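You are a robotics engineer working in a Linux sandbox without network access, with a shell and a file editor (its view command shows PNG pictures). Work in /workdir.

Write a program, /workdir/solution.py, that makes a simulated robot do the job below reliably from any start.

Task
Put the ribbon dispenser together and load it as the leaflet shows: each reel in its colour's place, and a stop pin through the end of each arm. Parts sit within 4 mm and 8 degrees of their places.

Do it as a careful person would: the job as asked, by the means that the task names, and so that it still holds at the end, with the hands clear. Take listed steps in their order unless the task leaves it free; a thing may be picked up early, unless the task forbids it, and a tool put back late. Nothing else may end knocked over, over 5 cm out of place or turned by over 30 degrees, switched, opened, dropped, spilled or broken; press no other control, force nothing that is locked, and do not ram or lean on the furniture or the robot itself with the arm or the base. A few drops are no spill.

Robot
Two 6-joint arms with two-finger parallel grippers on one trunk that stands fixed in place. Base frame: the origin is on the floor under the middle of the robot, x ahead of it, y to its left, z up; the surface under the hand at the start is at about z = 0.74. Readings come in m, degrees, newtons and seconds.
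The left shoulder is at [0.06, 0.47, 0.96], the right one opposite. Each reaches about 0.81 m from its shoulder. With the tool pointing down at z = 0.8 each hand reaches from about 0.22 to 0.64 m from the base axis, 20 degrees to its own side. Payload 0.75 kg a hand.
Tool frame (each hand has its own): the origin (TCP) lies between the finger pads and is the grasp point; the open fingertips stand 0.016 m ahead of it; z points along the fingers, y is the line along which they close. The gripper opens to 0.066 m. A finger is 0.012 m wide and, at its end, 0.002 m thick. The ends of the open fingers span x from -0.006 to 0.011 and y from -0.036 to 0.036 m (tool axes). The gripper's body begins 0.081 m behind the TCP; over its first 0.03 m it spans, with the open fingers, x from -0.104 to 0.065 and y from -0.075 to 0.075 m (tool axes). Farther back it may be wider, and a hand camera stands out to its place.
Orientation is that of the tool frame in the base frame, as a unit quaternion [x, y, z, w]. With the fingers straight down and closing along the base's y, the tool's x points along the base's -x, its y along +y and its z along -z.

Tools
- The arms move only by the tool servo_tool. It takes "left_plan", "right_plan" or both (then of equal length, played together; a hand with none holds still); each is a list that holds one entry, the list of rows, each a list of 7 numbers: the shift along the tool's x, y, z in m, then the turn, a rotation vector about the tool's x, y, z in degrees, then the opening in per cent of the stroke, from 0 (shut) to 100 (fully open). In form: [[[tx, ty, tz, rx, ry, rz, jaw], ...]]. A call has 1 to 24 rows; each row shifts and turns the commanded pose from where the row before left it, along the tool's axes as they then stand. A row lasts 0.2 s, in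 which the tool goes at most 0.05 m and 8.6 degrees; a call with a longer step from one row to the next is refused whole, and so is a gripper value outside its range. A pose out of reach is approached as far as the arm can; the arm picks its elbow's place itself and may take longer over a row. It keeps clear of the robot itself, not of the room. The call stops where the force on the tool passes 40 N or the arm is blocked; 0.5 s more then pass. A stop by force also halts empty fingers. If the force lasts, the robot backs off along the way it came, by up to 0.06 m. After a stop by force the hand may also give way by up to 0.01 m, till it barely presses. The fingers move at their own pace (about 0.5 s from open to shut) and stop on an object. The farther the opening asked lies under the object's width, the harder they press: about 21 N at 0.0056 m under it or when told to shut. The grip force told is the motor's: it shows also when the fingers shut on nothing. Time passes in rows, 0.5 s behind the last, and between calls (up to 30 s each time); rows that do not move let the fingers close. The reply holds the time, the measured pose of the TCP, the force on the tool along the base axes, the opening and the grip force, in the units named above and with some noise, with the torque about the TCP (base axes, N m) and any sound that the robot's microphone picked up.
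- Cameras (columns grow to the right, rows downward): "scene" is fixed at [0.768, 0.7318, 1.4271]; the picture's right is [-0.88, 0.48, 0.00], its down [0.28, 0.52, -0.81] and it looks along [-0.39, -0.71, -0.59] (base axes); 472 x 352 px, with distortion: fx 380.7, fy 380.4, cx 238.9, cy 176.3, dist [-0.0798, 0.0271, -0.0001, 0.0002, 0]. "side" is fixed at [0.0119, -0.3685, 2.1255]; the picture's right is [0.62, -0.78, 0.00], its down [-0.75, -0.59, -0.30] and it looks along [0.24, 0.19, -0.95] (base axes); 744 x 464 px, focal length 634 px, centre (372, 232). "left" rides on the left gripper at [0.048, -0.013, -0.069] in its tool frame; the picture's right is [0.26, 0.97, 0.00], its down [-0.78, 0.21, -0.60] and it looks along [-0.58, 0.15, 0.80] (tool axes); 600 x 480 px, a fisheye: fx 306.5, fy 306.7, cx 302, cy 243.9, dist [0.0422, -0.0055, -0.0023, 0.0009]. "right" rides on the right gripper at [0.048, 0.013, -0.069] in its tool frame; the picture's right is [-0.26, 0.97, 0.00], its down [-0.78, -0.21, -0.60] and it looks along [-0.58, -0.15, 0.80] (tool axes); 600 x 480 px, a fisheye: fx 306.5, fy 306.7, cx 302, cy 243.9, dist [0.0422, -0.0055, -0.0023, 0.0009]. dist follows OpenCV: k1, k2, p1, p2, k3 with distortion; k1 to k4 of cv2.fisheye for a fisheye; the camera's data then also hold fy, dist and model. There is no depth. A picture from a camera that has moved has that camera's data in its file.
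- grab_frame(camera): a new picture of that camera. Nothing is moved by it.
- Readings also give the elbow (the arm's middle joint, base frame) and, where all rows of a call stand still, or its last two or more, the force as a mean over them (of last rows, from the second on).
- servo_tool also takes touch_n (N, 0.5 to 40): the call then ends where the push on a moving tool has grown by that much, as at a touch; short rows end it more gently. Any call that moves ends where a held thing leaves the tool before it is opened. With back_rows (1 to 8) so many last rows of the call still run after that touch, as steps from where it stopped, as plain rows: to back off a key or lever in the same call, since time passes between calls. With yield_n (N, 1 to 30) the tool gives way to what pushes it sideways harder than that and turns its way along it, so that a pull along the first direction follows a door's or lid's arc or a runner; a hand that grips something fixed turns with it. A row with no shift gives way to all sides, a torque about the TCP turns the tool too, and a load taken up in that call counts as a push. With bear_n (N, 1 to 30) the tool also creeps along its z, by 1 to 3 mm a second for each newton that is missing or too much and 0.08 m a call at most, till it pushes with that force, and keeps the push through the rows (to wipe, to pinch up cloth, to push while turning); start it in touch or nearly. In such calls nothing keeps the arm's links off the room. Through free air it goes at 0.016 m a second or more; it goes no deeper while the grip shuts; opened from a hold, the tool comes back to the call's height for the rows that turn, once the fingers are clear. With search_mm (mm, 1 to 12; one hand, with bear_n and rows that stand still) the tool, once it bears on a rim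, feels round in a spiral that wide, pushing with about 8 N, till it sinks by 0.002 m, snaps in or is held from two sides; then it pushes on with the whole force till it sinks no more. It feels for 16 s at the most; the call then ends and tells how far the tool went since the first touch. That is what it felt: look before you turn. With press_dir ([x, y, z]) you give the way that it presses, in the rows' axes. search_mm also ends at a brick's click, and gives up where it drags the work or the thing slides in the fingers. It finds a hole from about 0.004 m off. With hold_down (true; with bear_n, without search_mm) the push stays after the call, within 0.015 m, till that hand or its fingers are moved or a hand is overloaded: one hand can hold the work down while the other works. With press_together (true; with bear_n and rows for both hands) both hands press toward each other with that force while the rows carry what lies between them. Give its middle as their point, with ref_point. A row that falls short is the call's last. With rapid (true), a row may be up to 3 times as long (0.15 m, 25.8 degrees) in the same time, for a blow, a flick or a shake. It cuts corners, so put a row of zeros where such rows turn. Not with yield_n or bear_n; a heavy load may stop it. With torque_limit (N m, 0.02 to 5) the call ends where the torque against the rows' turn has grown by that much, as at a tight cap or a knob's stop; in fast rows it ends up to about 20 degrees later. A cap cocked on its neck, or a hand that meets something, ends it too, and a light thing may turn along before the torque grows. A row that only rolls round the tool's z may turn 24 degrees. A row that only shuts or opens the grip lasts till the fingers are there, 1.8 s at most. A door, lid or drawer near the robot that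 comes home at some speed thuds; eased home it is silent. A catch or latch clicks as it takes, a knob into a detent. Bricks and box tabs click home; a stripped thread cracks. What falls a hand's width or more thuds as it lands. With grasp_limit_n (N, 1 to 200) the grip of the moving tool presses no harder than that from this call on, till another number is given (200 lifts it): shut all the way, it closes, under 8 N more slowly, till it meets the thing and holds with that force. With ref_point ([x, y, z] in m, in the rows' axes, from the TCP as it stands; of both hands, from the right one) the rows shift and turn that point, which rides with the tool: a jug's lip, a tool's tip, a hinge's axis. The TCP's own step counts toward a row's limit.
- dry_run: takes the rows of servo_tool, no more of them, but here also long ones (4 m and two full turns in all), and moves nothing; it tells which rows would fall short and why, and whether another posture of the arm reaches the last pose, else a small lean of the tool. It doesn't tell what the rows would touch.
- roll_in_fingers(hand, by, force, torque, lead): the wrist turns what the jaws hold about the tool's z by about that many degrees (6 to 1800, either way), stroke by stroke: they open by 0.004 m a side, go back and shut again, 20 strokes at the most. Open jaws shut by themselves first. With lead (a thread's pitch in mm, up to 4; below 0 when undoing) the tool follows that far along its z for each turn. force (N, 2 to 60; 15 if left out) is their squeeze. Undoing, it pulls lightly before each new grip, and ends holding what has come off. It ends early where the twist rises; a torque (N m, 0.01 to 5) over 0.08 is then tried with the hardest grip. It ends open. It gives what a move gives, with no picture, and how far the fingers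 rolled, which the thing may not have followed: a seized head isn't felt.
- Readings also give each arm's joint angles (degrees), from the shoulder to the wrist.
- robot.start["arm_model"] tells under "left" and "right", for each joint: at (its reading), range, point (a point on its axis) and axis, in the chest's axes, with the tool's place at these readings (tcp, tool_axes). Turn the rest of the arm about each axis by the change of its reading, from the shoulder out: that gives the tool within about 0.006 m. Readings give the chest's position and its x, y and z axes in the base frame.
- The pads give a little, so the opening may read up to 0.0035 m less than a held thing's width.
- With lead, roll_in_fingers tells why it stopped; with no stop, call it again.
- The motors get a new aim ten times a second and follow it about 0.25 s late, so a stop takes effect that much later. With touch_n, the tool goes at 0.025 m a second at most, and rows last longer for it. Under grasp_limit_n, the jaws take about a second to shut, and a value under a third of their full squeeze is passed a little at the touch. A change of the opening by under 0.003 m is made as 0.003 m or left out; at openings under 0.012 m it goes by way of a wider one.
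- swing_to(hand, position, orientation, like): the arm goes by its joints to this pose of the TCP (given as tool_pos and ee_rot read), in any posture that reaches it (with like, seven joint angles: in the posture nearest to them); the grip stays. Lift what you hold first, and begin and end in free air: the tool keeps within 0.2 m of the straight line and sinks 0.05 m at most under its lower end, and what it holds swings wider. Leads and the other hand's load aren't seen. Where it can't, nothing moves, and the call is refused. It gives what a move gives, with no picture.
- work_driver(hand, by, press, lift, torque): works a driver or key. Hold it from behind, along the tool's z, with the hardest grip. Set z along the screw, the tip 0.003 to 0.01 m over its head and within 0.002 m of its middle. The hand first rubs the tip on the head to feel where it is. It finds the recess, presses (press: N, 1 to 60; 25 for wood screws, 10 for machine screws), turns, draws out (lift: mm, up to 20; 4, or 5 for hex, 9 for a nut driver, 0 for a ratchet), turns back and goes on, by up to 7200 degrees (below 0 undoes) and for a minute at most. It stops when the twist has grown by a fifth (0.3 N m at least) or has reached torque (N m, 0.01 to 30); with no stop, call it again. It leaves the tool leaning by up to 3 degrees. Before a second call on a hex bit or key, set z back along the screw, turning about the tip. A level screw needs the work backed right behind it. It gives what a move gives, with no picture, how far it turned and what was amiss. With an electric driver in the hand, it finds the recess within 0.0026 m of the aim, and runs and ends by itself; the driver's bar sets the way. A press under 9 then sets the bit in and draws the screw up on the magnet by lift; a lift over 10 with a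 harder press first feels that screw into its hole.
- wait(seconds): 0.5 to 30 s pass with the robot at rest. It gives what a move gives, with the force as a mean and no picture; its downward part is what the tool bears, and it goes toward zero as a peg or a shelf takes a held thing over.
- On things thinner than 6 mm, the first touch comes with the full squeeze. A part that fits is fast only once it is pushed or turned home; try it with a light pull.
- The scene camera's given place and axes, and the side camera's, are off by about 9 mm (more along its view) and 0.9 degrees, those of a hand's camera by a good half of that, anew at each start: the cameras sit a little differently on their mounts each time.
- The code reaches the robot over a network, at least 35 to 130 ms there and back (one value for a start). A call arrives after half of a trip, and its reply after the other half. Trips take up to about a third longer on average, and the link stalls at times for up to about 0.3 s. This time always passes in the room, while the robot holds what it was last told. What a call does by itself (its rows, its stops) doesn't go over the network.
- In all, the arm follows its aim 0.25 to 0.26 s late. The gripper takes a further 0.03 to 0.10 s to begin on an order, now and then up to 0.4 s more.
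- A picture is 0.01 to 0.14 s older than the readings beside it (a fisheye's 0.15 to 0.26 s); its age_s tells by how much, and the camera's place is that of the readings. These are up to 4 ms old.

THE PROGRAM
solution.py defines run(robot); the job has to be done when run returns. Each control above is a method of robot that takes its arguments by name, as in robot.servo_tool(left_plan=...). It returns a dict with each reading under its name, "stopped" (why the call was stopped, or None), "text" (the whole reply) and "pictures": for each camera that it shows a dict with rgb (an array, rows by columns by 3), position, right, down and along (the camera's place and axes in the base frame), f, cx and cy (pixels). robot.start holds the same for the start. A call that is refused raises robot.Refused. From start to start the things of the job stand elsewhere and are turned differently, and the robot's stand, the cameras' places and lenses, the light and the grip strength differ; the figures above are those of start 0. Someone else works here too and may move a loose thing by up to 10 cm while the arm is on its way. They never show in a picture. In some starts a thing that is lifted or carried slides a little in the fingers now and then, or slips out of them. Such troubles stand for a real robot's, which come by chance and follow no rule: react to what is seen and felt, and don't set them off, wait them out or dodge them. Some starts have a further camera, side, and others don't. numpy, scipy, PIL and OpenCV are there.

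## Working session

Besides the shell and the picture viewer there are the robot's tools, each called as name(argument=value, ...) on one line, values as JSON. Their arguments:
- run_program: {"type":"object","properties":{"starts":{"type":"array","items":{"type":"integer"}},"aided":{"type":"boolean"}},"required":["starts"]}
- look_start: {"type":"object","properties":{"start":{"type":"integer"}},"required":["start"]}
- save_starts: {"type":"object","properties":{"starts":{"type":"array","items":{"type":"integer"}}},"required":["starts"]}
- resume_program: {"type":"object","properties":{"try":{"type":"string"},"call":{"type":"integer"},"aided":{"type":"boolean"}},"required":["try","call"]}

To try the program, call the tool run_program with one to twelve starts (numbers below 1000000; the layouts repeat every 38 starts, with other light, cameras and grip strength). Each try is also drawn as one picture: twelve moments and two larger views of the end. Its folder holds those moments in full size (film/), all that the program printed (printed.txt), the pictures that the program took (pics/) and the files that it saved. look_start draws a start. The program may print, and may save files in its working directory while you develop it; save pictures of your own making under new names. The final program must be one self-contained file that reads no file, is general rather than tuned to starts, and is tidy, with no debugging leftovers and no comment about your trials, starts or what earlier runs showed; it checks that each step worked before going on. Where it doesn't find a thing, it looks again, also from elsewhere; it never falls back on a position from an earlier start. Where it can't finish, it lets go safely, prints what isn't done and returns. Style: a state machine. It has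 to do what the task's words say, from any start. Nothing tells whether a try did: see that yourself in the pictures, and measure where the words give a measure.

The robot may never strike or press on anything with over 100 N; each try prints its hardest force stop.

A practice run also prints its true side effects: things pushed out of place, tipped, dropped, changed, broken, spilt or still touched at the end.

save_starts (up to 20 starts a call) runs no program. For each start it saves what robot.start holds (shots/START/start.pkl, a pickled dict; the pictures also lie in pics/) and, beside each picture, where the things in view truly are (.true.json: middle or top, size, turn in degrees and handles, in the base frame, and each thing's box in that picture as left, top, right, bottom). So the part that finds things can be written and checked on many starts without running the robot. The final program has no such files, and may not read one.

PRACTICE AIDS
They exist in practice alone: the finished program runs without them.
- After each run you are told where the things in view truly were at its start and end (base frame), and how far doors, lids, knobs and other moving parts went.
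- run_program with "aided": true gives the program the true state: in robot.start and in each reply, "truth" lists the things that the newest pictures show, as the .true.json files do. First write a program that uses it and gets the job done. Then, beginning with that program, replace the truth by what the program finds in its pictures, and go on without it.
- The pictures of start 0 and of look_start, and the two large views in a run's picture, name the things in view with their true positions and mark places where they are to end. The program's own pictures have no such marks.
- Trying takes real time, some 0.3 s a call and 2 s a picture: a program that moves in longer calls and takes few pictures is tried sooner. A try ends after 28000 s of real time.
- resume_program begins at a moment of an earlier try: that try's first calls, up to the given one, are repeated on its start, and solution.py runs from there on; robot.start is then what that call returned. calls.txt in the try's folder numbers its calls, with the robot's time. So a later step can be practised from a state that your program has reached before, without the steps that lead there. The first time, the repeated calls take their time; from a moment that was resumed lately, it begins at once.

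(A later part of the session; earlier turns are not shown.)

```bash
cd /workdir && cat src/a_geometry.py src/b_shapes.py
```

```text
"""Put the ribbon dispenser together and load it as its leaflet shows.

The hand cameras fit the known outlines of the parts. A Kalman filter keeps the place of every part and
learns the errors of both arms from the same fits. A state machine works through the leaflet's steps.
Lengths are in metres and angles in radians; a pose is a 4 x 4 matrix.
"""
import itertools

import cv2
import numpy as np
from scipy import ndimage
from scipy.optimize import linear_sum_assignment
from scipy.spatial import ConvexHull
from scipy.spatial.distance import cdist
from scipy.spatial.transform import Rotation

rad, deg, norm = np.radians, np.degrees, np.linalg.norm
X, Y, Z = np.eye(3)
MM = 0.001


# ---------------------------------------------------------------- geometry

def unit(v):
    v = np.asarray(v, float)
    return v / (norm(v, axis=-1, keepdims=True) + 1e-15)


def turn(vector):
    """The pose that turns by a rotation vector."""
    T = np.eye(4)
    T[:3, :3] = cv2.Rodrigues(np.asarray(vector, float))[0]
    return T


def shift(vector):
    T = np.eye(4)
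    T[:3, 3] = vector
    return T


def nudge(twist):
    """The pose that shifts by the first three numbers and turns by the last three."""
    T = turn(twist[3:])
    T[:3, 3] = twist[:3]
    return T


def twist_of(T):
    return np.r_[T[:3, 3], Rotation.from_matrix(T[:3, :3]).as_rotvec()]


def inverse(T):
    out = np.eye(4)
    out[:3, :3] = T[:3, :3].T
    out[:3, 3] = -T[:3, 3] @ T[:3, :3]
    return out


def apply(T, points):
    return np.asarray(points) @ T[:3, :3].T + T[:3, 3]


def adjoint(T):
    """Carries a twist from the frame T into the frame that T is given in."""
    R, (x, y, z) = T[:3, :3], T[:3, 3]
    out = np.zeros((6, 6))
    out[:3, :3] = out[3:, 3:] = R
    out[:3, 3:] = np.array([[0, -z, y], [z, 0, -x], [-y, x, 0]]) @ R
    return out


def frame(position, z, y):
    """The pose at a position with this z axis and a y axis as near to the given one as can be."""
    z = unit(z)
    y = unit(y - z * (z @ y))
    T = shift(position)
    T[:3, :3] = np.c_[np.cross(y, z), y, z]
    return T


def standing(x, y, z, yaw=0.0):
    return shift([x, y, z]) @ turn(Z * yaw)


def yaw_of(T):
    return np.arctan2(T[1, 0], T[0, 0])


def heading(angle):
    return np.array([np.cos(angle), np.sin(angle), 0.0])


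def bearing(way):
    return np.arctan2(way[1], way[0])


def wrap(angle, period=2 * np.pi):
    return (angle + period / 2) % period - period / 2


def angle_between(a, b):
    return np.arccos(np.clip(unit(a) @ unit(b), -1, 1))


def line(A, B, step, turn_step=rad(6)):
    """Poses on the straight way from A (left out) to B."""
    way, spin = B[:3, 3] - A[:3, 3], twist_of(inverse(A) @ B)[3:]
    n = int(max(1, np.ceil(norm(way) / step), np.ceil(norm(spin) / turn_step)))
    return [shift(way * k / n) @ A @ turn(spin * k / n) for k in range(1, n + 1)]


def spread(mm, degrees):
    """The covariance of a pose from deviations along and about its axes."""
    return np.diag(np.r_[np.ones(3) * mm * MM, np.ones(3) * rad(degrees)] ** 2)


# ---------------------------------------------------------------- the robot's build

SIDE = {'left': 1, 'right': -1}
OTHER = {'left': 'right', 'right': 'left'}
SHOULDER = {hand: np.array([0.06, 0.47 * s, 0.96]) for hand, s in SIDE.items()}
UPPER_ARM, FOREARM, HAND_LENGTH = np.array([0.05955, 0.0, 0.3]), 0.3, 0.1997
JOINT_AXES = (Z, Y, Y, Z, Y, Z)
JOINT_LOW, JOINT_HIGH = rad([-175, -104, 22, -175, 6, -175]), rad([175, 70, 178, 175, 126, 175])
STROKE = 0.066
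CAMERA_MOUNT = {hand: frame([0.0478, -0.0127 * s, -0.0695], [-0.5767, 0.1527 * s, 0.8026],
                            np.array([-0.7759, 0.2054 * s, -0.5965])) for hand, s in SIDE.items()}


def links(hand, q):
    """The frames of the six joints and of the tool at the joint angles q."""
    steps = (SHOULDER[hand], 0 * Z, UPPER_ARM, FOREARM * Z, 0 * Z, 0 * Z)
    frames, T = [], np.eye(4)
    for step, axis, angle in zip(steps, JOINT_AXES, q):
        T = T @ shift(step) @ turn(axis * angle)
        frames.append(T)
    return frames + [T @ shift(HAND_LENGTH * Z)]


def forward(hand, q):
    return links(hand, q)[-1]


def jacobian(hand, q):
    """The tool's twist, in its own axes, for a unit turn of each joint."""
    *joints, tool = links(hand, q)
    back = inverse(tool)
    return np.array([adjoint(back @ T)[:, 3:] @ axis for T, axis in zip(joints, JOINT_AXES)]).T


def leeway(q):
    """How far the joints are from their limits, from a stretched elbow and from a straight wrist."""
    return min((q - JOINT_LOW).min(), (JOINT_HIGH - q).min())


def solve(hand, T):
    """The joint angles (elbow up, wrist bent forward) that give the tool pose T, or None."""
    wrist = T[:3, 3] - HAND_LENGTH * T[:3, 2] - SHOULDER[hand]
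    upper, crook = norm(UPPER_ARM), np.arctan2(UPPER_ARM[0], UPPER_ARM[2])
    cosine = (wrist @ wrist - upper ** 2 - FOREARM ** 2) / (2 * upper * FOREARM)
    if abs(cosine) > 1:
        return None
    bend = np.arccos(cosine)
    waist = np.arctan2(wrist[1], wrist[0])
    lean = (np.arctan2(np.hypot(*wrist[:2]), wrist[2]) - crook
            - np.arctan2(FOREARM * np.sin(bend), upper + FOREARM * np.cos(bend)))
    M = (turn(Z * waist) @ turn(Y * (lean + bend + crook)))[:3, :3].T @ T[:3, :3]
    return np.array([waist, lean, bend + crook, np.arctan2(M[1, 2], M[0, 2]), np.arccos(np.clip(M[2, 2], -1, 1)),
                     np.arctan2(M[2, 1], -M[2, 0])])


def read_joints(reply, hand):
    """An arm's joint angles from a reply, refined by the tool's pose, which is told more finely."""
    s, told = SIDE[hand], rad(reply[hand + '_joint angles'])
    q = np.array([-s * told[0], told[1], told[3], -s * told[4], told[5], -s * told[6]])
    T = shift(reply[hand + '_tool_pos'])
    T[:3, :3] = Rotation.from_quat(reply[hand + '_ee_rot']).as_matrix()
    scale = np.repeat([10.0, 0.8], 3)
    J = jacobian(hand, q) * scale[:, None]
    return q + np.linalg.solve(J.T @ J + np.eye(6), J.T @ (scale * twist_of(inverse(forward(hand, q)) @ T)))


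def finger_corners(width, side, heights):
    """Corners of a finger's cross-sections at some distances from its tip, in the tool frame."""
    corners = []
    for h in heights:
        inner, outer = width / 2 + 0.05 * h, width / 2 + min(0.0025 + 0.42 * h, 0.028)
        corners += [[x, side * y, 0.016 - h] for y in (inner, outer)
                    for x in (max(-0.001 - 0.36 * h, -0.026), min(0.009 + 0.25 * h, 0.026))]
    return np.array(corners)


def hand_balls(width):
    """Balls (x, y, z, radius) in the tool frame that stand for the fingers, the gripper and its cameras."""
    fingers = np.vstack([finger_corners(width, s, (0, 0.008, 0.018, 0.03, 0.045, 0.06, 0.08)) for s in (1, -1)])
    body = [[x, y, -0.093, 0.013] for x in (-0.013, 0.013) for y in np.linspace(-0.063, 0.063, 7)]
    body += [[0.052, y, -0.082, 0.018] for y in (-0.012, 0.012)] + [[0.035, 0, -0.11, 0.022]]
    body += [[-0.082, 0, -0.123, 0.029], [-0.045, 0, -0.125, 0.024], [0, 0, -0.135, 0.042], [0, 0, -0.19, 0.04]]
    return np.vstack([np.c_[fingers, np.zeros(len(fingers))], body])


def arm_balls(hand, q):
    """Balls in the base frame that stand for the forearm."""
    elbow, wrist = (T[:3, 3] for T in links(hand, q)[2:4])
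    return np.c_[np.linspace(elbow, wrist, 8), np.full(8, 0.038)]


def carry(T, balls):
    return np.c_[apply(T, balls[:, :3]), balls[:, 3]]


# ---------------------------------------------------------------- the parts' shapes

TABLE, BOARD_TOP, FOOT_TOP = 0.740, 0.758, 0.768
REEL_RADIUS, HUB_RADIUS, BORE_RADIUS, REEL_WIDTH = 0.027, 0.0165, 0.00545, 0.025
PIN_RADIUS, PIN_HEAD, SHAFT_RADIUS, PIN_SHAFT = 0.006, 0.018, 0.002, 0.014
PLATE_HALF, TENON_DEPTH, ROD_RADIUS = 0.009, 0.020, 0.005
PLATE_OUTLINE = np.array([[72, 0], [72, 100], [66, 108.5], [56, 111.5], [36, 109], [-66, 60.5], [-72, 52],
                          [-72, 0]]) * MM
# Each of the upright's two rods: its y and z, and how far its holes and its ends lie from the plate's middle.
RODS = {'upper': (0.050, 0.088, 0.068, 0.078), 'lower': (-0.050, 0.043, 0.0935, 0.1035)}


def edge(points, tangents, face, other_face):
    """Samples of an edge: point, tangent, the normals of the two faces that meet there, and a weight."""
    n = len(points)
    columns = [np.broadcast_to(np.asarray(c, float), (n, 3)) for c in (points, tangents, face, other_face)]
    return np.c_[np.hstack(columns), np.full(n, min(1.0, 4.0 / n))]


def straight(a, b, n, face, other_face):
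    return edge(np.linspace(a, b, n), unit(np.subtract(b, a)), face, other_face)


def spokes(axis, n):
    u = unit(np.cross(axis, [0.3, 0.5, 0.81]))
    angles = np.linspace(0, 2 * np.pi, n, endpoint=False)[:, None]
    return np.cos(angles) * u + np.sin(angles) * np.cross(axis, u)


def ring(centre, axis, radius, n, rim=False):
    """A circle on the face whose normal is axis: a mark on that face, or the rim of a cylinder."""
    out = spokes(axis, n)
    samples = edge(centre + radius * out, np.cross(axis, out), axis, out if rim else axis)
    samples[:, 12] *= 2
    return samples


def flanks(a, b, radius, n, eye):
    """The two lines that bound a cylinder as it is seen from eye."""
    axis = unit(b - a)
    toward = eye - a - axis * (axis @ (eye - a))
    near = min(radius / (norm(toward) + 1e-9), 1.0)
    if near > 0.9:
        return []
    normals = [near * unit(toward) + s * np.sqrt(1 - near ** 2) * np.cross(axis, unit(toward)) for s in (1, -1)]
    return [straight(a + radius * m, b + radius * m, n, unit(eye - a), -unit(eye - a)) for m in normals]


def solid(points):
    """The planes (outward normal, offset) of the convex hull of some points."""
    return np.unique(ConvexHull(points).equations.round(6) + 0.0, axis=0)


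def box(low, high):
    return np.array(list(itertools.product(*zip(low, high))))


def cylinder(a, b, radius):
    rim = radius * spokes(unit(np.subtract(b, a)), 16)
    return np.vstack([a + rim, b + rim])


class Shape:
    """A part's convex pieces, and the edges that it shows to an eye given in the part's own frame."""
    round = False

    def __init__(self, *pieces):
        self.corners = np.vstack(pieces)
        self.solids = [solid(piece) for piece in pieces]
        self.radius = norm(self.corners, axis=1).max()
        self.balls = np.c_[self.corners, np.zeros(len(self.corners))]

    def edges(self, eye):
        return []

    def nearest(self, T, other):
        """Of the poses in which the part looks as it does at T, the one nearest to another pose."""
        return frame(T[:3, 3], T[:3, 2], other[:3, 1]) if self.round else T


class Slab(Shape):
    """A board or the foot, with its origin in the middle of its top. The foot's slot runs along y."""

    def __init__(self, half_x, half_y, height, slot=False):
        super().__init__(box([-half_x, -half_y, -height], [half_x, half_y, 0]))
        self.half = np.array([half_x, half_y])
        self.lines = []
        for out, along in ((X, Y), (-X, Y), (Y, X), (-Y, X)):
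            middle, reach = out * np.r_[self.half, 0], along * np.r_[self.half - 0.018, 0]
            self.lines.append(straight(middle - reach, middle + reach, 20, Z, out))
            self.lines.append(straight(middle - reach - height * Z, middle + reach - height * Z, 10, -Z, out))
            if slot:
                middle, reach = out * [0.0091, 0.030, 0], along * [0.005, 0.025, 0]
                self.lines.append(straight(middle - reach, middle + reach, 10 if out[0] else 4, Z, Z))

    def edges(self, eye):
        return self.lines

    def nearest(self, T, other):
        return T if T[:3, 0] @ other[:3, 0] > 0 else T @ turn(np.pi * Z)


class Upright(Shape):
    """Origin at the root of the tenon; x along the rods, to the right as seen from the front; z up."""

    def __init__(self):
        plate = np.array([[x, y, z] for x in (-PLATE_HALF, PLATE_HALF) for y, z in PLATE_OUTLINE])
        super().__init__(plate, box([-PLATE_HALF, -0.03, -TENON_DEPTH], [PLATE_HALF, 0.03, 0]),
                         *(cylinder([-end, y, z], [end, y, z], ROD_RADIUS) for y, z, _, end in RODS.values()))
        self.lines = []
        for s in (1, -1):
            for a, b, n, out in (((72, 5), (72, 94), 12, Y), ((-72, 5), (-72, 47), 7, -Y),
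                                 ((-58, 64.5), (32, 107.5), 16, unit([0, -0.477, 1])),
                                 ((35, 0), (68, 0), 5, -Z), ((-35, 0), (-68, 0), 5, -Z),
                                 ((30, -4), (30, -16), 3, Y), ((-30, -4), (-30, -16), 3, -Y),
                                 ((-25, -20), (25, -20), 7, -Z)):
                ends = [np.r_[s * PLATE_HALF, np.array(p) * MM] for p in (a, b)]
                self.lines.append(straight(*ends, n, s * X, out))

    def edges(self, eye):
        found = list(self.lines)
        for (y, z, hole, end), s in itertools.product(RODS.values(), (1, -1)):
            tip = np.array([s * end, y, z])
            found += flanks(np.array([s * 0.014, y, z]), tip - s * 0.003 * X, ROD_RADIUS, 12, eye)
            if norm(eye - tip) < 0.2:
                found.append(ring(tip - s * MM * X, s * X, ROD_RADIUS, 10))
                out = spokes(Z, 10)
                rim = 0.0021 * out + [s * hole, 0, 0]
                rim[:, 2] = np.sqrt(ROD_RADIUS ** 2 - rim[:, 1] ** 2)
                up = unit(rim * [0, 1, 1])
                found.append(edge(rim + [0, y, z], np.cross(up, out), up, up))
        return found


class Reel(Shape):
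    """Origin in its middle, z along its bore."""
    round = True

    def __init__(self):
        super().__init__(cylinder(-REEL_WIDTH / 2 * Z, REEL_WIDTH / 2 * Z, REEL_RADIUS))
        self.lines = [ring(s * REEL_WIDTH / 2 * Z, s * Z, radius, n, radius == REEL_RADIUS) for s in (1, -1)
                      for radius, n in ((BORE_RADIUS, 12), (HUB_RADIUS, 24), (REEL_RADIUS, 24))]

    def edges(self, eye):
        return self.lines + flanks(-0.009 * Z, 0.009 * Z, REEL_RADIUS, 4, eye)


class Pin(Shape):
    """Origin under the head, z from the shaft to the head."""
    round = True

    def __init__(self):
        super().__init__(cylinder(0 * Z, PIN_HEAD * Z, PIN_RADIUS), cylinder(-PIN_SHAFT * Z, 0 * Z, SHAFT_RADIUS))
        self.lines = [ring(PIN_HEAD * Z, Z, PIN_RADIUS, 14, True), ring(0 * Z, -Z, PIN_RADIUS, 14, True)]

    def edges(self, eye):
        return (self.lines + flanks(0.002 * Z, (PIN_HEAD - 0.002) * Z, PIN_RADIUS, 5, eye)
                + flanks(-(PIN_SHAFT - 0.002) * Z, -0.002 * Z, SHAFT_RADIUS, 6, eye))


class Fingers(Shape):
    """Both fingers at some opening, in the tool frame, with the edges that the hand's own camera sees."""

    def __init__(self, width):
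        super().__init__(*(finger_corners(width, s, (0, 0.03, 0.06, 0.095)) for s in (1, -1)))
        self.lines = []
        for s in (1, -1):
            near, far = np.array([0.0091, s * width / 2, 0.015]), np.array([-0.0005, s * width / 2, 0.015])
            outer = near + s * 0.0025 * Y
            for a, way, n in ((near, far - near, 5), (far, 0.04 * np.array([-0.3527, s * 0.0968, -1]), 14),
                              (outer, 0.03 * np.array([0.205, s * 0.4172, -1]), 14)):
                margin = 0.2 if n == 5 else 0.08
                self.lines.append(straight(a + margin * way, a + (1 - margin) * way, n, X - Z, Z - X))

    def edges(self, eye):
        return self.lines


FOOT, BOARD = Slab(0.105, 0.090, 0.028, slot=True), Slab(0.150, 0.120, 0.018)
UPRIGHT, REEL, PIN = Upright(), Reel(), Pin()
```

```bash
cd /workdir && cat src/c_vision.py src/d_world.py
```

```text
# ---------------------------------------------------------------- pictures

class View:
    """A picture from a hand's fisheye camera, with that arm's joint angles and opening."""

    def __init__(self, picture, hand, joints, width):
        self.hand, self.joints, self.width = hand, joints, width
        self.rgb = picture['rgb']
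        self.lab = cv2.cvtColor(self.rgb.astype(np.float32) / 255, cv2.COLOR_RGB2Lab)
        self.centre = np.float32([picture['cx'], picture['cy']])
        self.focal, self.lens = np.float32([picture['f'], picture['fy']]), np.float32([*picture['dist'][::-1], 1])
        self.size = np.array(self.rgb.shape[1::-1])
        self.ridges = {}

    def project(self, points):
        """Pixels of points given in the camera's frame."""
        off = np.hypot(points[..., 0], points[..., 1]) + 1e-12
        angle = np.minimum(np.arctan2(off, points[..., 2]), 1.6)
        return self.centre + self.focal * points[..., :2] * (angle * np.polyval(self.lens, angle ** 2) / off)[..., None]

    def inside(self, pixels):
        return (((pixels > 6) & (pixels < self.size - 7)).all(-1)
                & (norm((pixels - self.centre) / self.focal, axis=-1) < 1.08))

    def sample(self, image, pixels):
        """Values of an image at a two-dimensional array of pixels."""
        pixels = pixels.astype(np.float32)
        return cv2.remap(image, pixels[..., 0], pixels[..., 1], cv2.INTER_LINEAR, borderMode=cv2.BORDER_REPLICATE)

    def cells(self, points, tangents):
        """Where in the ridge maps some edge samples fall: direction, row and column."""
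        pixels = self.project(points)
        ahead = self.project(points + 5e-4 * tangents) - pixels
        direction = np.round(np.arctan2(ahead[..., 0], -ahead[..., 1]) / (np.pi / 8)).astype(int) % 8
        u, v = np.clip(pixels + 0.5, 0, self.size - 1).astype(int).transpose(2, 0, 1)
        return direction, v, u

    def channels(self, shape):
        """The image in which a shape's edges are sought: the dark fingers need no colour."""
        if isinstance(shape, Fingers):
            return np.dstack([self.rgb.max(2).clip(50, 130).astype(np.float32)] * 3) / 3
        return self.lab * np.float32([1, 1.5, 1.5])

    def ridge_maps(self, shape, blur):
        """For eight directions of an edge's normal: how surely such an edge runs within about blur pixels."""
        key = isinstance(shape, Fingers)
        if (key, 0) not in self.ridges:
            image = cv2.GaussianBlur(self.channels(shape), (0, 0), 1.0)
            gx, gy = (cv2.Sobel(image, -1, *order) / 8 for order in ((1, 0), (0, 1)))
            xx, xy, yy = (gx * gx).sum(2), (gx * gy).sum(2), (gy * gy).sum(2)
            direction, strength = np.arctan2(2 * xy, xx - yy), (xx + yy) / (xx + yy + 4.0)
            self.ridges[key, 0] = [strength * np.maximum(np.cos(direction - k * np.pi / 4), 0) ** 2 for k in range(8)]
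        if (key, blur) not in self.ridges:
            disc = cv2.getStructuringElement(cv2.MORPH_ELLIPSE, (2 * blur - 1,) * 2)
            self.ridges[key, blur] = np.array([cv2.GaussianBlur(cv2.dilate(m, disc), (0, 0), 0.6 * blur)
                                               for m in self.ridges[key, 0]])
        return self.ridges[key, blur]


def behind(points, T, planes, shrink):
    """Which points a convex solid at the pose T hides from an eye at the origin."""
    normals = planes[:, :3] @ T[:3, :3].T
    start = planes[:, 3] - normals @ T[:3, 3] + shrink
    end = points @ normals.T + start
    cut = start / (start - end + 1e-15)
    enter = np.where((start > 0) & (end <= 0), cut, 0).max(1)
    leave = np.where((start <= 0) & (end > 0), cut, 1).min(1)
    return (enter < leave) & ~((start > 0) & (end > 0)).any(1)


class Screens:
    """What may hide things from a camera: convex solids and balls, in the camera's frame."""

    def __init__(self, solids, balls):
        self.solids, self.balls = solids, balls

    def hide(self, points):
        hidden = np.zeros(len(points), bool)
        for T, planes, shrink in self.solids:
            hidden |= behind(points, T, planes, shrink)
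        if len(self.balls):
            depth = self.balls[:, :3] @ unit(points).T
            miss = (self.balls[:, :3] ** 2).sum(1)[:, None] - depth ** 2
            hidden |= ((miss < self.balls[:, 3:] ** 2) & (depth > 0) & (depth < norm(points, axis=1))).any(0)
        return hidden


class Outline:
    """The samples of a shape's edges that a view should show if the shape is at T in the camera's frame."""

    def __init__(self, view, shape, T, screens):
        self.view, self.shape = view, shape
        eye = inverse(T)[:3, 3]
        groups = shape.edges(eye)
        samples = np.vstack(groups)
        group = np.repeat(np.arange(len(groups)), [len(g) for g in groups])
        pitch = np.array([norm(g[1, :3] - g[0, :3]) for g in groups])[group]
        sight = unit(eye - samples[:, :3])
        facing = np.c_[(sight * samples[:, 6:9]).sum(1), (sight * samples[:, 9:12]).sum(1)]
        crease = (facing.min(1) > 0) & ((samples[:, 6:9] * samples[:, 9:12]).sum(1) < 0.9)
        self.points, self.tangents = samples[:, :3], samples[:, 3:6]
        points = apply(T, self.points)
        keep = (facing.max(1) > 0.1) & view.inside(view.project(points))
        if not isinstance(shape, Fingers):
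            own = Screens([(T, planes, 0.0008) for planes in shape.solids], [])
            keep[keep] = ~own.hide(points[keep])
            keep[keep] = ~screens.hide(points[keep])
        self.points, self.tangents, self.weights = self.points[keep], self.tangents[keep], samples[keep, 12]
        self.crease, group = crease[keep], group[keep]
        pixels, normals = self.pixels(T)
        apart = pixels[None] - pixels[:, None]
        across = np.abs((apart * normals[:, None]).sum(2))
        along = np.abs((apart * (normals[:, ::-1] * [1, -1])[:, None]).sum(2))
        pitch = pitch[keep] * view.focal[0] / norm(points[keep], axis=1)
        beside = (np.abs(normals @ normals.T) > 0.9) & (along < 0.6 * pitch + 1) & (group[:, None] != group)
        beside &= self.crease[:, None] | ~self.crease
        self.clear = ~(beside & (across < 3.5)).any(1)

    def pixels(self, T):
        """The samples' pixels and the edges' normals in the picture."""
        pixels = self.view.project(apply(T, self.points))
        ahead = self.view.project(apply(T, self.points + 1e-4 * self.tangents))
        return pixels, unit(ahead - pixels)[:, ::-1] * [1, -1]

    def slopes(self, T, normals):
        """How far each sample moves across its edge, in pixels, for a unit twist of the shape."""
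        here = self.view.project(apply(T, self.points))
        return np.array([((self.view.project(apply(T @ nudge(1e-5 * d), self.points)) - here) * normals).sum(1)
                         for d in np.eye(6)]).T / 1e-5

    def scores(self, T, twists, blur):
        """How well the picture's edges agree with the outline for each of many twists of the shape."""
        turns = Rotation.from_rotvec(twists[:, 3:]).as_matrix()
        points = apply(T, np.einsum('kij,nj->kni', turns, self.points) + twists[:, None, :3])
        cells = self.view.cells(points, np.einsum('kij,nj->kni', T[:3, :3] @ turns, self.tangents))
        weights = self.weights * np.where(self.crease, 0.4, 1.0)
        return self.view.ridge_maps(self.shape, blur)[cells] @ weights / weights.sum()

    def measure(self, image, T, reach):
        """The nearest strong edge across each sample: its offset and its steepness."""
        pixels, normals = self.pixels(T)
        steps = np.arange(-reach - 3, reach + 3.01, 0.5)
        across = pixels[:, None] + steps[:, None] * normals[:, None]
        along = (normals[:, ::-1] * [1, -1])[:, None]
        profile = sum(self.view.sample(image, across + k * along) for k in (-1.5, -0.5, 0.5, 1.5)) / 4
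        steep = norm(ndimage.gaussian_filter1d(profile, 1.8, axis=1, order=1), axis=2) * 2
        peak = (steep[:, 1:-1] >= steep[:, :-2]) & (steep[:, 1:-1] > steep[:, 2:]) & (np.abs(steps[1:-1]) <= reach)
        best = (steep[:, 1:-1] * peak * np.exp(-0.6 * (steps[1:-1] / reach) ** 2)).argmax(1)
        rows = np.arange(len(pixels))
        a, b, c = (steep[rows, best + k] for k in range(3))
        offsets = steps[best + 1] + np.clip(0.25 * (a - c) / (a - 2 * b + c - 1e-9), -0.25, 0.25)
        return normals, offsets, b * peak[rows, best]


def search(outline, T, covariance, blur, random):
    """The twist within a covariance at which an outline agrees best with the picture, from coarse to fine."""
    values, vectors = np.linalg.eigh(covariance)
    root = vectors * np.sqrt(values.clip(0))
    tries = random.standard_normal((2500, 6)) * 1.3
    tries[0] = 0
    for step, scale in ((0.4, blur), (0.2, (blur + 1) // 2), (0.1, (blur + 3) // 4), (0.04, 1), (0.0, 1)):
        merit = outline.scores(T, tries @ root.T, scale) - 0.004 * (tries ** 2).sum(1)
        best = tries[np.argsort(-merit)[:30]]
        tries = np.vstack([best, np.repeat(best, 25, 0) + step * random.standard_normal((750, 6))])
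    return root @ best[0]


class Fit:
    """A shape fitted to a view, from a guess T of its pose in the camera's frame and that guess's covariance."""

    def __init__(self, view, shape, T, covariance, screens, random, doubt=None, start=None):
        self.twist, self.prior, self.covariance = np.zeros(6), covariance, covariance
        self.support = self.evidence = self.surprise = 0.0
        if start is not None:
            self.twist = start
        else:
            outline = Outline(view, shape, T, screens)
            if len(outline.points) < 8:
                return
            doubt = covariance if doubt is None else doubt
            slopes = outline.slopes(T, outline.pixels(T)[1])
            blur = np.percentile(np.sqrt(((slopes @ doubt) * slopes).sum(1)), 80)
            if blur > 1.8:
                self.twist = search(outline, T, doubt, int(np.clip(blur / 2.5, 1, 8)), random)
        image, prior = view.channels(shape), np.linalg.inv(covariance)
        for reach, anew in ((4.0, self.twist.any()), (3.0, False), (2.0, True), (2.0, False)):
            now = T @ nudge(self.twist)
            if anew:
                outline = Outline(view, shape, now, screens)
                if outline.clear.sum() < 8:
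                    return
            normals, offsets, steepness = outline.measure(image, now, reach)
            slopes = outline.slopes(now, normals)
            weights = outline.weights * outline.clear * np.clip((steepness - 0.7) / 3, 0, 1) / 0.3 ** 2
            step = np.zeros(6)
            for scale in (reach / 2, reach / 3, reach / 4):
                trust = weights / (1 + ((offsets - slopes @ step) / scale) ** 2) ** 2
                information = prior + slopes.T @ (slopes * trust[:, None])
                step = np.linalg.solve(information, slopes.T @ (trust * offsets) - prior @ self.twist)
            self.twist = twist_of(nudge(self.twist) @ nudge(step))
        self.pose, self.covariance = T @ nudge(self.twist), np.linalg.inv(information)
        self.outline, self.met = outline, (np.abs(offsets - slopes @ step) < 0.9) & (steepness > 1.2)
        counted = outline.weights * outline.clear * np.where(outline.crease, 0.3, 1.0)
        self.evidence = counted.sum()
        self.support = counted @ self.met / self.evidence
        self.surprise = self.twist @ prior @ self.twist


# ---------------------------------------------------------------- the estimate of robot and parts

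FIT_ERROR = spread(0.12, 0.12)
WANDER = spread(0.5, 0.12)


def standing_doubt(shape, mm, degrees):
    """The covariance of a part that stands flat at a known level."""
    return spread(np.array([mm, mm, 0.5]), np.array([0.15, 0.15, 0.1 if shape.round else degrees]))


def sliding(mm, degrees):
    """The covariance of a slide over a level top."""
    return spread(np.array([mm, mm, 0]), np.array([0, 0, degrees]))


class Node:
    """A frame whose pose in its parent's frame is part of the filter's state."""

    def __init__(self, name, parent, pose, columns, shape=None):
        self.name, self.parent, self.pose, self.columns, self.shape = name, parent, pose, columns, shape
        self.lost = False


class Chain:
    """An arm's joints as a frame: their readings are known, their offsets are part of the filter's state."""

    def __init__(self, hand, parent, columns):
        self.hand, self.parent, self.columns = hand, parent, columns
        self.joints, self.offsets, self.width = np.zeros(6), np.zeros(6), STROKE

    @property
    def pose(self):
        return forward(self.hand, self.joints + self.offsets)


class World:
    """A Kalman filter over a tree of frames: the arms' errors, the cameras' mounts and the parts' poses."""

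    def __init__(self):
        self.covariance, self.nodes, self.parts, self.fences = np.zeros((0, 0)), [], [], []
        self.random = np.random.default_rng(0)
        self.chain, self.tool, self.camera = {}, {}, {}
        for hand, s in SIDE.items():
            base = self.add(hand + ' base', None, np.eye(4), spread(1.5 * (1 + 0.3 * s), 0.05))
            self.chain[hand] = Chain(hand, base, self.grow(np.diag(rad([0.8, 1, 1.2, 2, 2.5, 2.5]) ** 2)))
            self.tool[hand] = self.add(hand + ' tool', self.chain[hand], np.eye(4), WANDER)
            self.camera[hand] = self.add(hand + ' camera', self.tool[hand], CAMERA_MOUNT[hand],
                                         spread(np.array([3.5, 3.5, 6]), 0.45))

    def grow(self, covariance):
        n = len(self.covariance)
        self.covariance = np.pad(self.covariance, (0, 6))
        self.covariance[n:, n:] = covariance
        return slice(n, n + 6)

    def add(self, name, parent, pose, covariance, shape=None):
        node = Node(name, parent, pose, self.grow(covariance), shape)
        self.nodes.append(node)
        if shape is not None:
            self.parts.append(node)
        return node

    def discard(self, part):
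        self.parts.remove(part)
        self.nodes.remove(part)
        self.covariance = np.delete(np.delete(self.covariance, part.columns, 0), part.columns, 1)
        for node in self.nodes:
            if node.columns.start > part.columns.start:
                node.columns = slice(node.columns.start - 6, node.columns.start)

    def pose(self, node, within=None):
        T = np.eye(4)
        while node is not None:
            T, node = node.pose @ T, node.parent
        return T if within is None else inverse(self.pose(within)) @ T

    def slope(self, node, within=None):
        """How a frame's pose, in the base frame or within another frame, depends on the filter's state."""
        J, T, link = np.zeros((6, len(self.covariance))), np.eye(4), node
        while link is not None:
            own = jacobian(link.hand, link.joints + link.offsets) if isinstance(link, Chain) else np.eye(6)
            J[:, link.columns] = adjoint(inverse(T)) @ own
            T, link = link.pose @ T, link.parent
        return J if within is None else J - adjoint(inverse(T) @ self.pose(within)) @ self.slope(within)

    def doubt(self, node, within=None):
        J = self.slope(node, within)
        return J @ self.covariance @ J.T

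    def correct(self, J, prior, twist, posterior):
        """Takes in that a pose with the slope J and the covariance prior was found at twist, with posterior."""
        gain = self.covariance @ J.T @ np.linalg.inv(prior)
        self.covariance = self.covariance - gain @ (prior - posterior) @ gain.T
        self.covariance = (self.covariance + self.covariance.T) / 2
        change = gain @ twist
        for node in self.nodes:
            node.pose = node.pose @ nudge(change[node.columns])
        for chain in self.chain.values():
            chain.offsets = chain.offsets + change[chain.columns]

    def impose(self, node, within, pose, covariance):
        """Takes in that a frame is known to be at this pose within another, as far as the covariance says."""
        J = self.slope(node, within)
        prior = J @ self.covariance @ J.T + 1e-12 * np.eye(6)
        gain = prior @ np.linalg.inv(prior + covariance)
        self.correct(J, prior, gain @ twist_of(inverse(self.pose(node, within)) @ pose), prior - gain @ prior)

    def loosen(self, node, covariance):
        self.covariance[node.columns, node.columns] += covariance

    def put(self, node, parent, pose, covariance):
        """Forgets what was known of a frame's pose and starts from a new guess."""
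        node.parent, node.pose, node.lost = parent, pose, False
        self.covariance[node.columns] = self.covariance[:, node.columns] = 0
        self.loosen(node, covariance)

    def attach(self, node, parent, covariance):
        """From now on a frame moves with another; in being taken over it may shift by the covariance."""
        F = np.eye(len(self.covariance))
        F[node.columns] = self.slope(node, parent)
        node.pose, node.parent = self.pose(node, parent), parent
        self.covariance = F @ self.covariance @ F.T
        self.loosen(node, covariance)

    def track(self, hand, joints, width):
        """Takes in an arm's readings. The errors that its offsets don't explain change as the arm moves."""
        chain, tool = self.chain[hand], self.tool[hand]
        kept = np.exp(-norm(joints - chain.joints) / 1.0)
        chain.joints, chain.width = joints, width
        tool.pose = nudge(kept * twist_of(tool.pose))
        self.covariance[tool.columns] *= kept
        self.covariance[:, tool.columns] *= kept
        self.loosen(tool, (1 - kept ** 2) * WANDER)

    def tool_at(self, hand, joints):
        """Where the tool truly is when the joints read these angles."""
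        chain = self.chain[hand]
        return chain.parent.pose @ forward(hand, joints + chain.offsets) @ self.tool[hand].pose

    def joints_for(self, hand, T, margin=rad(2)):
        """What the joints read when the tool truly is at T, or None if that is out of reach."""
        chain = self.chain[hand]
        joints = solve(hand, inverse(chain.parent.pose) @ T @ inverse(self.tool[hand].pose))
        if joints is None or leeway(joints - chain.offsets) < margin:
            return None
        return joints - chain.offsets

    def screens(self, hand, but=None, parts=True, camera=None):
        """What may hide something from a hand's camera: the robot, the table and all parts but one."""
        back = inverse(self.pose(self.camera[hand]) if camera is None else camera)
        solids = [(back, np.array([[0, 0, 1, -TABLE]]), 0.002)]
        for part in self.parts if parts else ():
            if part is not but and not part.lost:
                solids += [(back @ self.pose(part), planes, 0.0008) for planes in part.shape.solids]
        solids += [(inverse(self.camera[hand].pose), planes, -0.0015) for planes in Fingers(self.chain[hand].width).solids]
        far = self.chain[OTHER[hand]]
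        tool = back @ self.pose(self.tool[far.hand])
        solids += [(tool, planes, -0.0015) for planes in Fingers(far.width).solids]
        balls = np.vstack([carry(tool, hand_balls(far.width)), carry(back, arm_balls(far.hand, far.joints))])
        return Screens(solids, balls[balls[:, 3] > 0] * [1, 1, 1, 1.25])

    def fit(self, view, part, shape=None, doubt=None, guess=None):
        """Fits a part to a view, searching within a doubt or starting from a guess in the camera's frame."""
        camera = self.camera[view.hand]
        T, J = self.pose(part, camera), self.slope(part, camera)
        start = None if guess is None else twist_of(inverse(T) @ part.shape.nearest(guess, T))
        fit = Fit(view, shape or part.shape, T, J @ self.covariance @ J.T + FIT_ERROR, self.screens(view.hand, part),
                  self.random, doubt, start)
        fit.slope = J
        return fit

    def accept(self, fit, least=0.55):
        """Takes a fit in if it is good. Gives True, False, or None if the part is out of sight."""
        if fit.evidence < 6:
            return None
        if fit.support < least or fit.surprise > 30:
            return False
        self.correct(fit.slope, fit.prior, fit.twist, fit.covariance)
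        return True

    def observe(self, view, part, least=0.55):
        place = self.pose(part, self.camera[view.hand])[:3, 3]
        if angle_between(place, Z) > 1.1 + np.arctan2(part.shape.radius, norm(place)):
            return None
        return self.accept(self.fit(view, part), least)

    def begin(self, view):
        """Makes the view's readings the current ones, with the noise that they have."""
        self.track(view.hand, view.joints, view.width)
        self.loosen(self.tool[view.hand], spread(0.1, 0.05))

    def observe_fingers(self, view):
        return self.accept(self.fit(view, self.tool[view.hand], Fingers(view.width)))
```

```bash
cd /workdir && cat src/e_finding.py
```

```text
# ---------------------------------------------------------------- finding things

# Each ribbon's red, green and blue as shares of those of the white hub beside it.
RIBBONS = {'red': (0.98, 0.16, 0.20), 'orange': (1.02, 0.51, 0.06), 'yellow': (1.05, 0.94, 0.24),
           'green': (0.16, 0.52, 0.21), 'blue': (0.20, 0.42, 0.81), 'purple': (0.53, 0.27, 0.77),
           'pink': (1.07, 0.72, 0.84), 'cream': (1.03, 1.00, 0.85), 'teal': (0.12, 0.63, 0.62),
           'brown': (0.46, 0.28, 0.14)}
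PINS = ['first pin', 'second pin', 'third pin', 'fourth pin']


class Chart:
    """A view redrawn as the map of a level plane: rows run along x, columns along y."""
    ORIGIN, SIZE = np.array([0.14, -0.66]), np.array([0.72, 1.32])

    def __init__(self, world, view, level, step):
        self.step, camera = step, world.pose(world.camera[view.hand])
        x, y = np.meshgrid(*(start + np.arange(0, size, step) for start, size in zip(self.ORIGIN, self.SIZE)),
                           indexing='ij')
        self.sights = apply(inverse(camera), np.dstack([x, y, np.full_like(x, level)])).astype(np.float32)
        pixels = view.project(self.sights)
        self.rgb = view.sample(view.rgb, pixels).astype(np.float32) + 1
        coarse = self.sights[::3, ::3]
        hidden = world.screens(view.hand, parts=False).hide(coarse.reshape(-1, 3)).reshape(coarse.shape[:2])
        self.seen = view.inside(pixels) & ~hidden.repeat(3, 0).repeat(3, 1)[:x.shape[0], :x.shape[1]]
        self.seen &= np.hypot(x - camera[0, 3], y - camera[1, 3]) < 1.4 * (camera[2, 3] - level)

    def mean(self, image, inner, outer):
        """The mean of an image over a ring about each place."""
        n = int(outer / self.step)
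        r = np.hypot(*np.mgrid[-n:n + 1, -n:n + 1]) * self.step
        mask = ((r >= inner) & (r <= outer)).astype(np.float32)
        return cv2.filter2D(image.astype(np.float32), -1, mask / mask.sum())

    def peaks(self, score, least, apart):
        """The cells where a score is over least and the highest within a distance, best first."""
        top = (score > least) & (score == ndimage.maximum_filter(score, int(2 * apart / self.step) + 1))
        return [tuple(cell) for cell in np.argwhere(top)[np.argsort(-score[top])]]


def spot_reels(world, view):
    """Lines of sight to white hubs with a dark bore."""
    chart = Chart(world, view, BOARD_TOP + REEL_WIDTH, 0.002)
    white = chart.rgb.min(2)
    hub, square, bright, seen = (chart.mean(image, 0.008, 0.0135)
                                 for image in (white, white ** 2, chart.rgb.max(2), chart.seen))
    score = 1 - (chart.mean(white, 0, 0.003) + 2 * np.sqrt(np.abs(square - hub ** 2)) + bright - hub) / hub
    return [chart.sights[cell] for cell in chart.peaks(score * (seen > 0.99), 0.05, 0.02)[:14]]


def spot_pins(world, view):
    """Lines of sight to small red spots."""
    chart = Chart(world, view, BOARD_TOP + PIN_HEAD / 2, 0.002)
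    red = (chart.rgb[..., 0] > 2 * chart.rgb[..., 1:].max(2)) & (chart.rgb[..., 0] > 40)
    score = chart.mean(red, 0, 0.008) - 3 * chart.mean(red, 0.018, 0.03)
    return [chart.sights[cell] for cell in chart.peaks(score * chart.seen, 0.25, 0.02)[:10]]


def spot_slabs(world, view, shape, white):
    """Lines of sight to the middle of the brown foot or of blue-grey boards, each with its yaw."""
    chart = Chart(world, view, FOOT_TOP if shape is FOOT else BOARD_TOP, 0.005)
    red, green, blue = np.log(chart.rgb / white).transpose(2, 0, 1)
    if shape is FOOT:
        like = (red - green > 0.24) & (red - green < 0.6) & (red - blue > 0.5)
    else:
        like = (blue - red > 0.03) & (blue - red < 0.5) & (blue > -1.2)
    votes = np.where(chart.seen, np.where(like, 1, -0.6), 0).astype(np.float32)
    grid = np.dstack([*np.mgrid[-45:46, -45:46] * chart.step, np.zeros((91, 91))])
    yaws, scores = rad(np.arange(-90, 90, 3)), []
    for yaw in yaws:
        beyond = (np.abs(apply(turn(-Z * yaw), grid)[..., :2]) - shape.half).max(2)
        stencil = np.where(beyond < 0, 1, np.where(beyond < 0.03, -0.7, 0)) / (beyond < 0).sum()
        scores.append(cv2.filter2D(votes, -1, stencil.astype(np.float32), borderType=cv2.BORDER_CONSTANT))
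    scores = np.array(scores)
    return [(chart.sights[i, j], yaws[scores[:, i, j].argmax()]) for i, j in chart.peaks(scores.max(0), 0.4, 0.15)]


def spot_upright(world, views, white):
    """Likely places (x, y, yaw) of the standing upright, from its edges in several views at once."""
    lines = [straight([-0.9 * end, y + s * ROD_RADIUS, z], [0.9 * end, y + s * ROD_RADIUS, z], 6, Z, Z)
             for y, z, _, end in RODS.values() for s in (1, -1)]
    for x in (-PLATE_HALF, PLATE_HALF):
        lines += [straight([x, -0.058, 0.0645], [x, 0.032, 0.1075], 5, Z, Z),
                  straight([x, 0.072, 0.02], [x, 0.072, 0.09], 3, Z, Z),
                  straight([x, -0.072, 0.01], [x, -0.072, 0.04], 2, Z, Z)]
    samples, sheets = np.vstack(lines).astype(np.float32), []
    for view in views:
        red, green, blue = np.log((cv2.blur(view.rgb, (3, 3)) + 1.0) / white).transpose(2, 0, 1)
        wood = ((red - blue > 0.2) & (red - green < 0.3) & (red > -1.3)).astype(np.uint8)
        shown = cv2.erode((red > -1.3).astype(np.uint8), np.ones((9, 9))) * view.inside(np.indices(view.size).T)
        back = inverse(world.tool_at(view.hand, view.joints) @ world.camera[view.hand].pose).astype(np.float32)
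        sheets.append((view, back, shown, shown * cv2.dilate(wood, np.ones((5, 5)))))

    def merit(places, blur):
        turns = Rotation.from_rotvec(places[:, 2:] * Z).as_matrix().astype(np.float32).transpose(0, 2, 1)
        points = samples[:, :3] @ turns + np.c_[places[:, :2], np.full(len(places), 0.762)][:, None].astype(np.float32)
        tangents, total, count = samples[:, 3:6] @ turns, 0.0, 30.0
        for view, back, shown, gate in sheets:
            direction, v, u = view.cells(apply(back, points), tangents @ back[:3, :3].T)
            total += (view.ridge_maps(UPRIGHT, blur)[direction, v, u] * gate[v, u]).sum(1)
            count += shown[v, u].sum(1)
        return total / count

    places = np.mgrid[0.25:0.78:0.012, -0.05:0.56:0.012, 0:2 * np.pi:rad(10)].reshape(3, -1).T
    for blur, step, kept in ((5, 4, 1500), (3, 2, 300), (2, 1, 60), (1, 0, 60)):
        merits = np.concatenate([merit(batch, blur) for batch in np.array_split(places, len(places) // 4000 + 1)])
        best = places[np.argsort(-merits)[:kept]]
        places = np.repeat(best, 25, 0) + step * world.random.standard_normal((25 * kept, 3)) * [MM, MM, rad(0.8)]
    distinct = []
    for place in best:
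        if all(norm((place - other) * [1, 1, 0.1]) > 0.02 for other in distinct):
            distinct.append(place)
    return distinct[:4]


def reel_shades(view, T, screens):
    """The colours of the ribbon and the hub of a reel at T, or None if too little of its face shows."""
    face, shades = -np.sign(T[:3, 2] @ T[:3, 3]) * REEL_WIDTH / 2 * Z, []
    for radius in (0.022, 0.011):
        points = apply(T, face + radius * spokes(Z, 24))
        pixels = view.project(points)
        pixels = pixels[view.inside(pixels) & ~screens.hide(points)]
        if len(pixels) < 14:
            return None
        shades.append(np.median(view.sample(view.rgb, pixels[None])[0], axis=0) + 1)
    return shades


def ribbon_name(ribbon, hub):
    misses = {name: norm(ribbon / hub - shares) for name, shares in RIBBONS.items()}
    name = min(misses, key=misses.get)
    return name if misses[name] < 0.2 else None


class Scene:
    """The parts of the job: finds them in views and follows them from view to view."""

    def __init__(self, world):
        self.world, self.named, self.white, self.outcome = world, {}, {}, {}

    def known(self, name):
        return name in self.named and not self.named[name].lost

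    def ground(self, point):
        """The height of what lies at a place: the foot, a board or the table."""
        for part in self.world.parts:
            if isinstance(part.shape, Slab) and not part.lost:
                T = self.world.pose(part)
                if (np.abs(apply(inverse(T), point)[:2]) < part.shape.half).all():
                    return T[2, 3]
        return TABLE

    def meet(self, view, sight, level):
        """Where a line of sight meets a level."""
        camera = self.world.pose(self.world.camera[view.hand])
        way = camera[:3, :3] @ sight
        return camera[:3, 3] + way * (level - camera[2, 3]) / way[2]

    def candidate(self, view, shape, pose, mm, degrees):
        """A new part at about this pose, and its fit to a view."""
        part = self.world.add(None, None, pose, standing_doubt(shape, 30, 15), shape)
        return part, self.world.fit(view, part, doubt=spread(np.array([mm, mm, 1]), np.array([0.3, 0.3, degrees])))

    def enrol(self, view, name, part, fit):
        """Takes a candidate for the known part of its name or, if that can't be there, in its place."""
        world, old = self.world, self.named.get(name)
        if old is not None:
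            part.lost = True
            if old.parent is not None or not old.lost and world.accept(world.fit(view, old, guess=fit.pose)):
                self.outcome[old] = old.parent is None
                return world.discard(part)
            part.lost = False
        if not world.accept(fit):
            return world.discard(part)
        if old is not None:
            world.discard(old)
        part.name, self.named[name], self.outcome[part] = name, part, True

    def explained(self, point, shape, distance):
        """Whether a part of this shape that was just seen lies near a point."""
        return any(part.shape is shape and self.outcome.get(part) and norm(self.world.pose(part)[:2, 3] - point[:2]) < distance
                   for part in self.world.parts)

    def find_reels(self, view):
        for sight in spot_reels(self.world, view):
            point = self.meet(view, sight, BOARD_TOP + REEL_WIDTH)
            if self.explained(point, REEL, 0.03):
                continue
            boards_known = all(self.known(hand + ' board') for hand in SIDE)
            ground = self.ground(point) if boards_known else BOARD_TOP
            point = self.meet(view, sight, ground + REEL_WIDTH) - REEL_WIDTH / 2 * Z
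            reel, fit = self.candidate(view, REEL, shift(point), 2, 0)
            shades = fit.support > 0.75 and reel_shades(view, fit.pose, self.world.screens(view.hand, parts=False))
            name = shades and ribbon_name(*shades)
            if name:
                self.white[view.hand] = shades[1]
                self.enrol(view, name, reel, fit)
            else:
                self.world.discard(reel)

    def find_slabs(self, view):
        for shape, level, names in ((FOOT, FOOT_TOP, ['foot']), (BOARD, BOARD_TOP, ['left board', 'right board'])):
            if view.hand not in self.white or all(self.outcome.get(self.named.get(name)) for name in names):
                continue
            for sight, yaw in spot_slabs(self.world, view, shape, self.white[view.hand]):
                point = self.meet(view, sight, level)
                if not self.explained(point, shape, 0.1):
                    slab, fit = self.candidate(view, shape, standing(*point, yaw), 6, 2)
                    if fit.support > 0.7 and fit.evidence > 8:
                        self.enrol(view, names[0] if point[1] > 0 else names[-1], slab, fit)
                    else:
                        self.world.discard(slab)

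    def find_pins(self, view):
        for sight in spot_pins(self.world, view) if sum(map(self.known, PINS)) < len(PINS) else ():
            point = self.meet(view, sight, BOARD_TOP + PIN_HEAD / 2) - PIN_HEAD / 2 * Z
            near = [part for part in self.world.parts if part.shape in (PIN, REEL) and not part.lost
                    and norm(self.world.pose(part)[:3, 3] - point) < part.shape.radius + 0.005]
            names = [name for name in PINS if not self.known(name)]
            if near or not names or self.ground(point) == TABLE:
                continue
            pin, fit = self.candidate(view, PIN, shift(point), 2, 0)
            if fit.support > 0.6:
                self.enrol(view, names[0], pin, fit)
            else:
                self.world.discard(pin)

    def find_upright(self, views):
        """Looks for the upright in several views of one camera; it stands on the table or in a board's slot."""
        world = self.world
        if 'upright' in self.named:
            world.discard(self.named.pop('upright'))
        for x, y, yaw in spot_upright(world, views, self.white[views[0].hand]):
            level = TABLE + TENON_DEPTH + (0.004 if self.ground([x, y, 0]) > TABLE else 0)
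            part = world.add('upright', None, standing(x, y, level, yaw), standing_doubt(UPRIGHT, 3, 2), UPRIGHT)
            votes = []
            for view in views:
                world.begin(view)
                votes.append(world.observe(view, part))
            if votes.count(True) > max(1, votes.count(False)):
                self.named['upright'] = part
                return
            world.discard(part)

    def follow(self, view, but=()):
        """Fits the parts near the camera whose places are sure enough not to be mixed up, the large ones first."""
        world, camera = self.world, self.world.camera[view.hand]
        distances = {part: norm(world.pose(part, camera)[:3, 3]) for part in world.parts}
        for part in sorted(distances, key=lambda part: (not isinstance(part.shape, Slab), distances[part])):
            if (not part.lost and part not in but and self.outcome.get(part) is None
                    and distances[part] < (0.3 if part.shape is PIN else 0.5)
                    and np.trace(world.doubt(part, camera)[:3, :3]) < 0.011 ** 2):
                self.outcome[part] = world.observe(view, part, 0.72)

    def refit(self, view, part):
        """Fits a part that may have slid on the table or in the fingers. Gives whether it was seen."""
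        world, root, best = self.world, part, None
        while root.parent in world.parts:
            root = root.parent
        for mm, degrees in ((0.1, 0.1), (2, 1.5), (6, 5)):
            slip = sliding(mm, degrees * (not root.shape.round)) if root.parent is None else spread(mm / 2, degrees)
            world.loosen(root, slip)
            fit = world.fit(view, part)
            world.loosen(root, -slip)
            merit = fit.support * (fit.surprise < 20) * (fit.evidence >= 6) - 0.015 * mm
            if best is None or merit > best[0]:
                best = merit, fit, slip
            if merit > 0.9:
                break
        world.loosen(root, best[2])
        self.outcome[part] = world.accept(best[1])
        return bool(self.outcome[part])

    def scan(self, view):
        """Follows what is known in a view, and looks for what is new or has been moved."""
        self.outcome = {}
        self.follow(view)
        self.find_reels(view)
        self.find_slabs(view)
        self.follow(view)
        self.find_pins(view)
```

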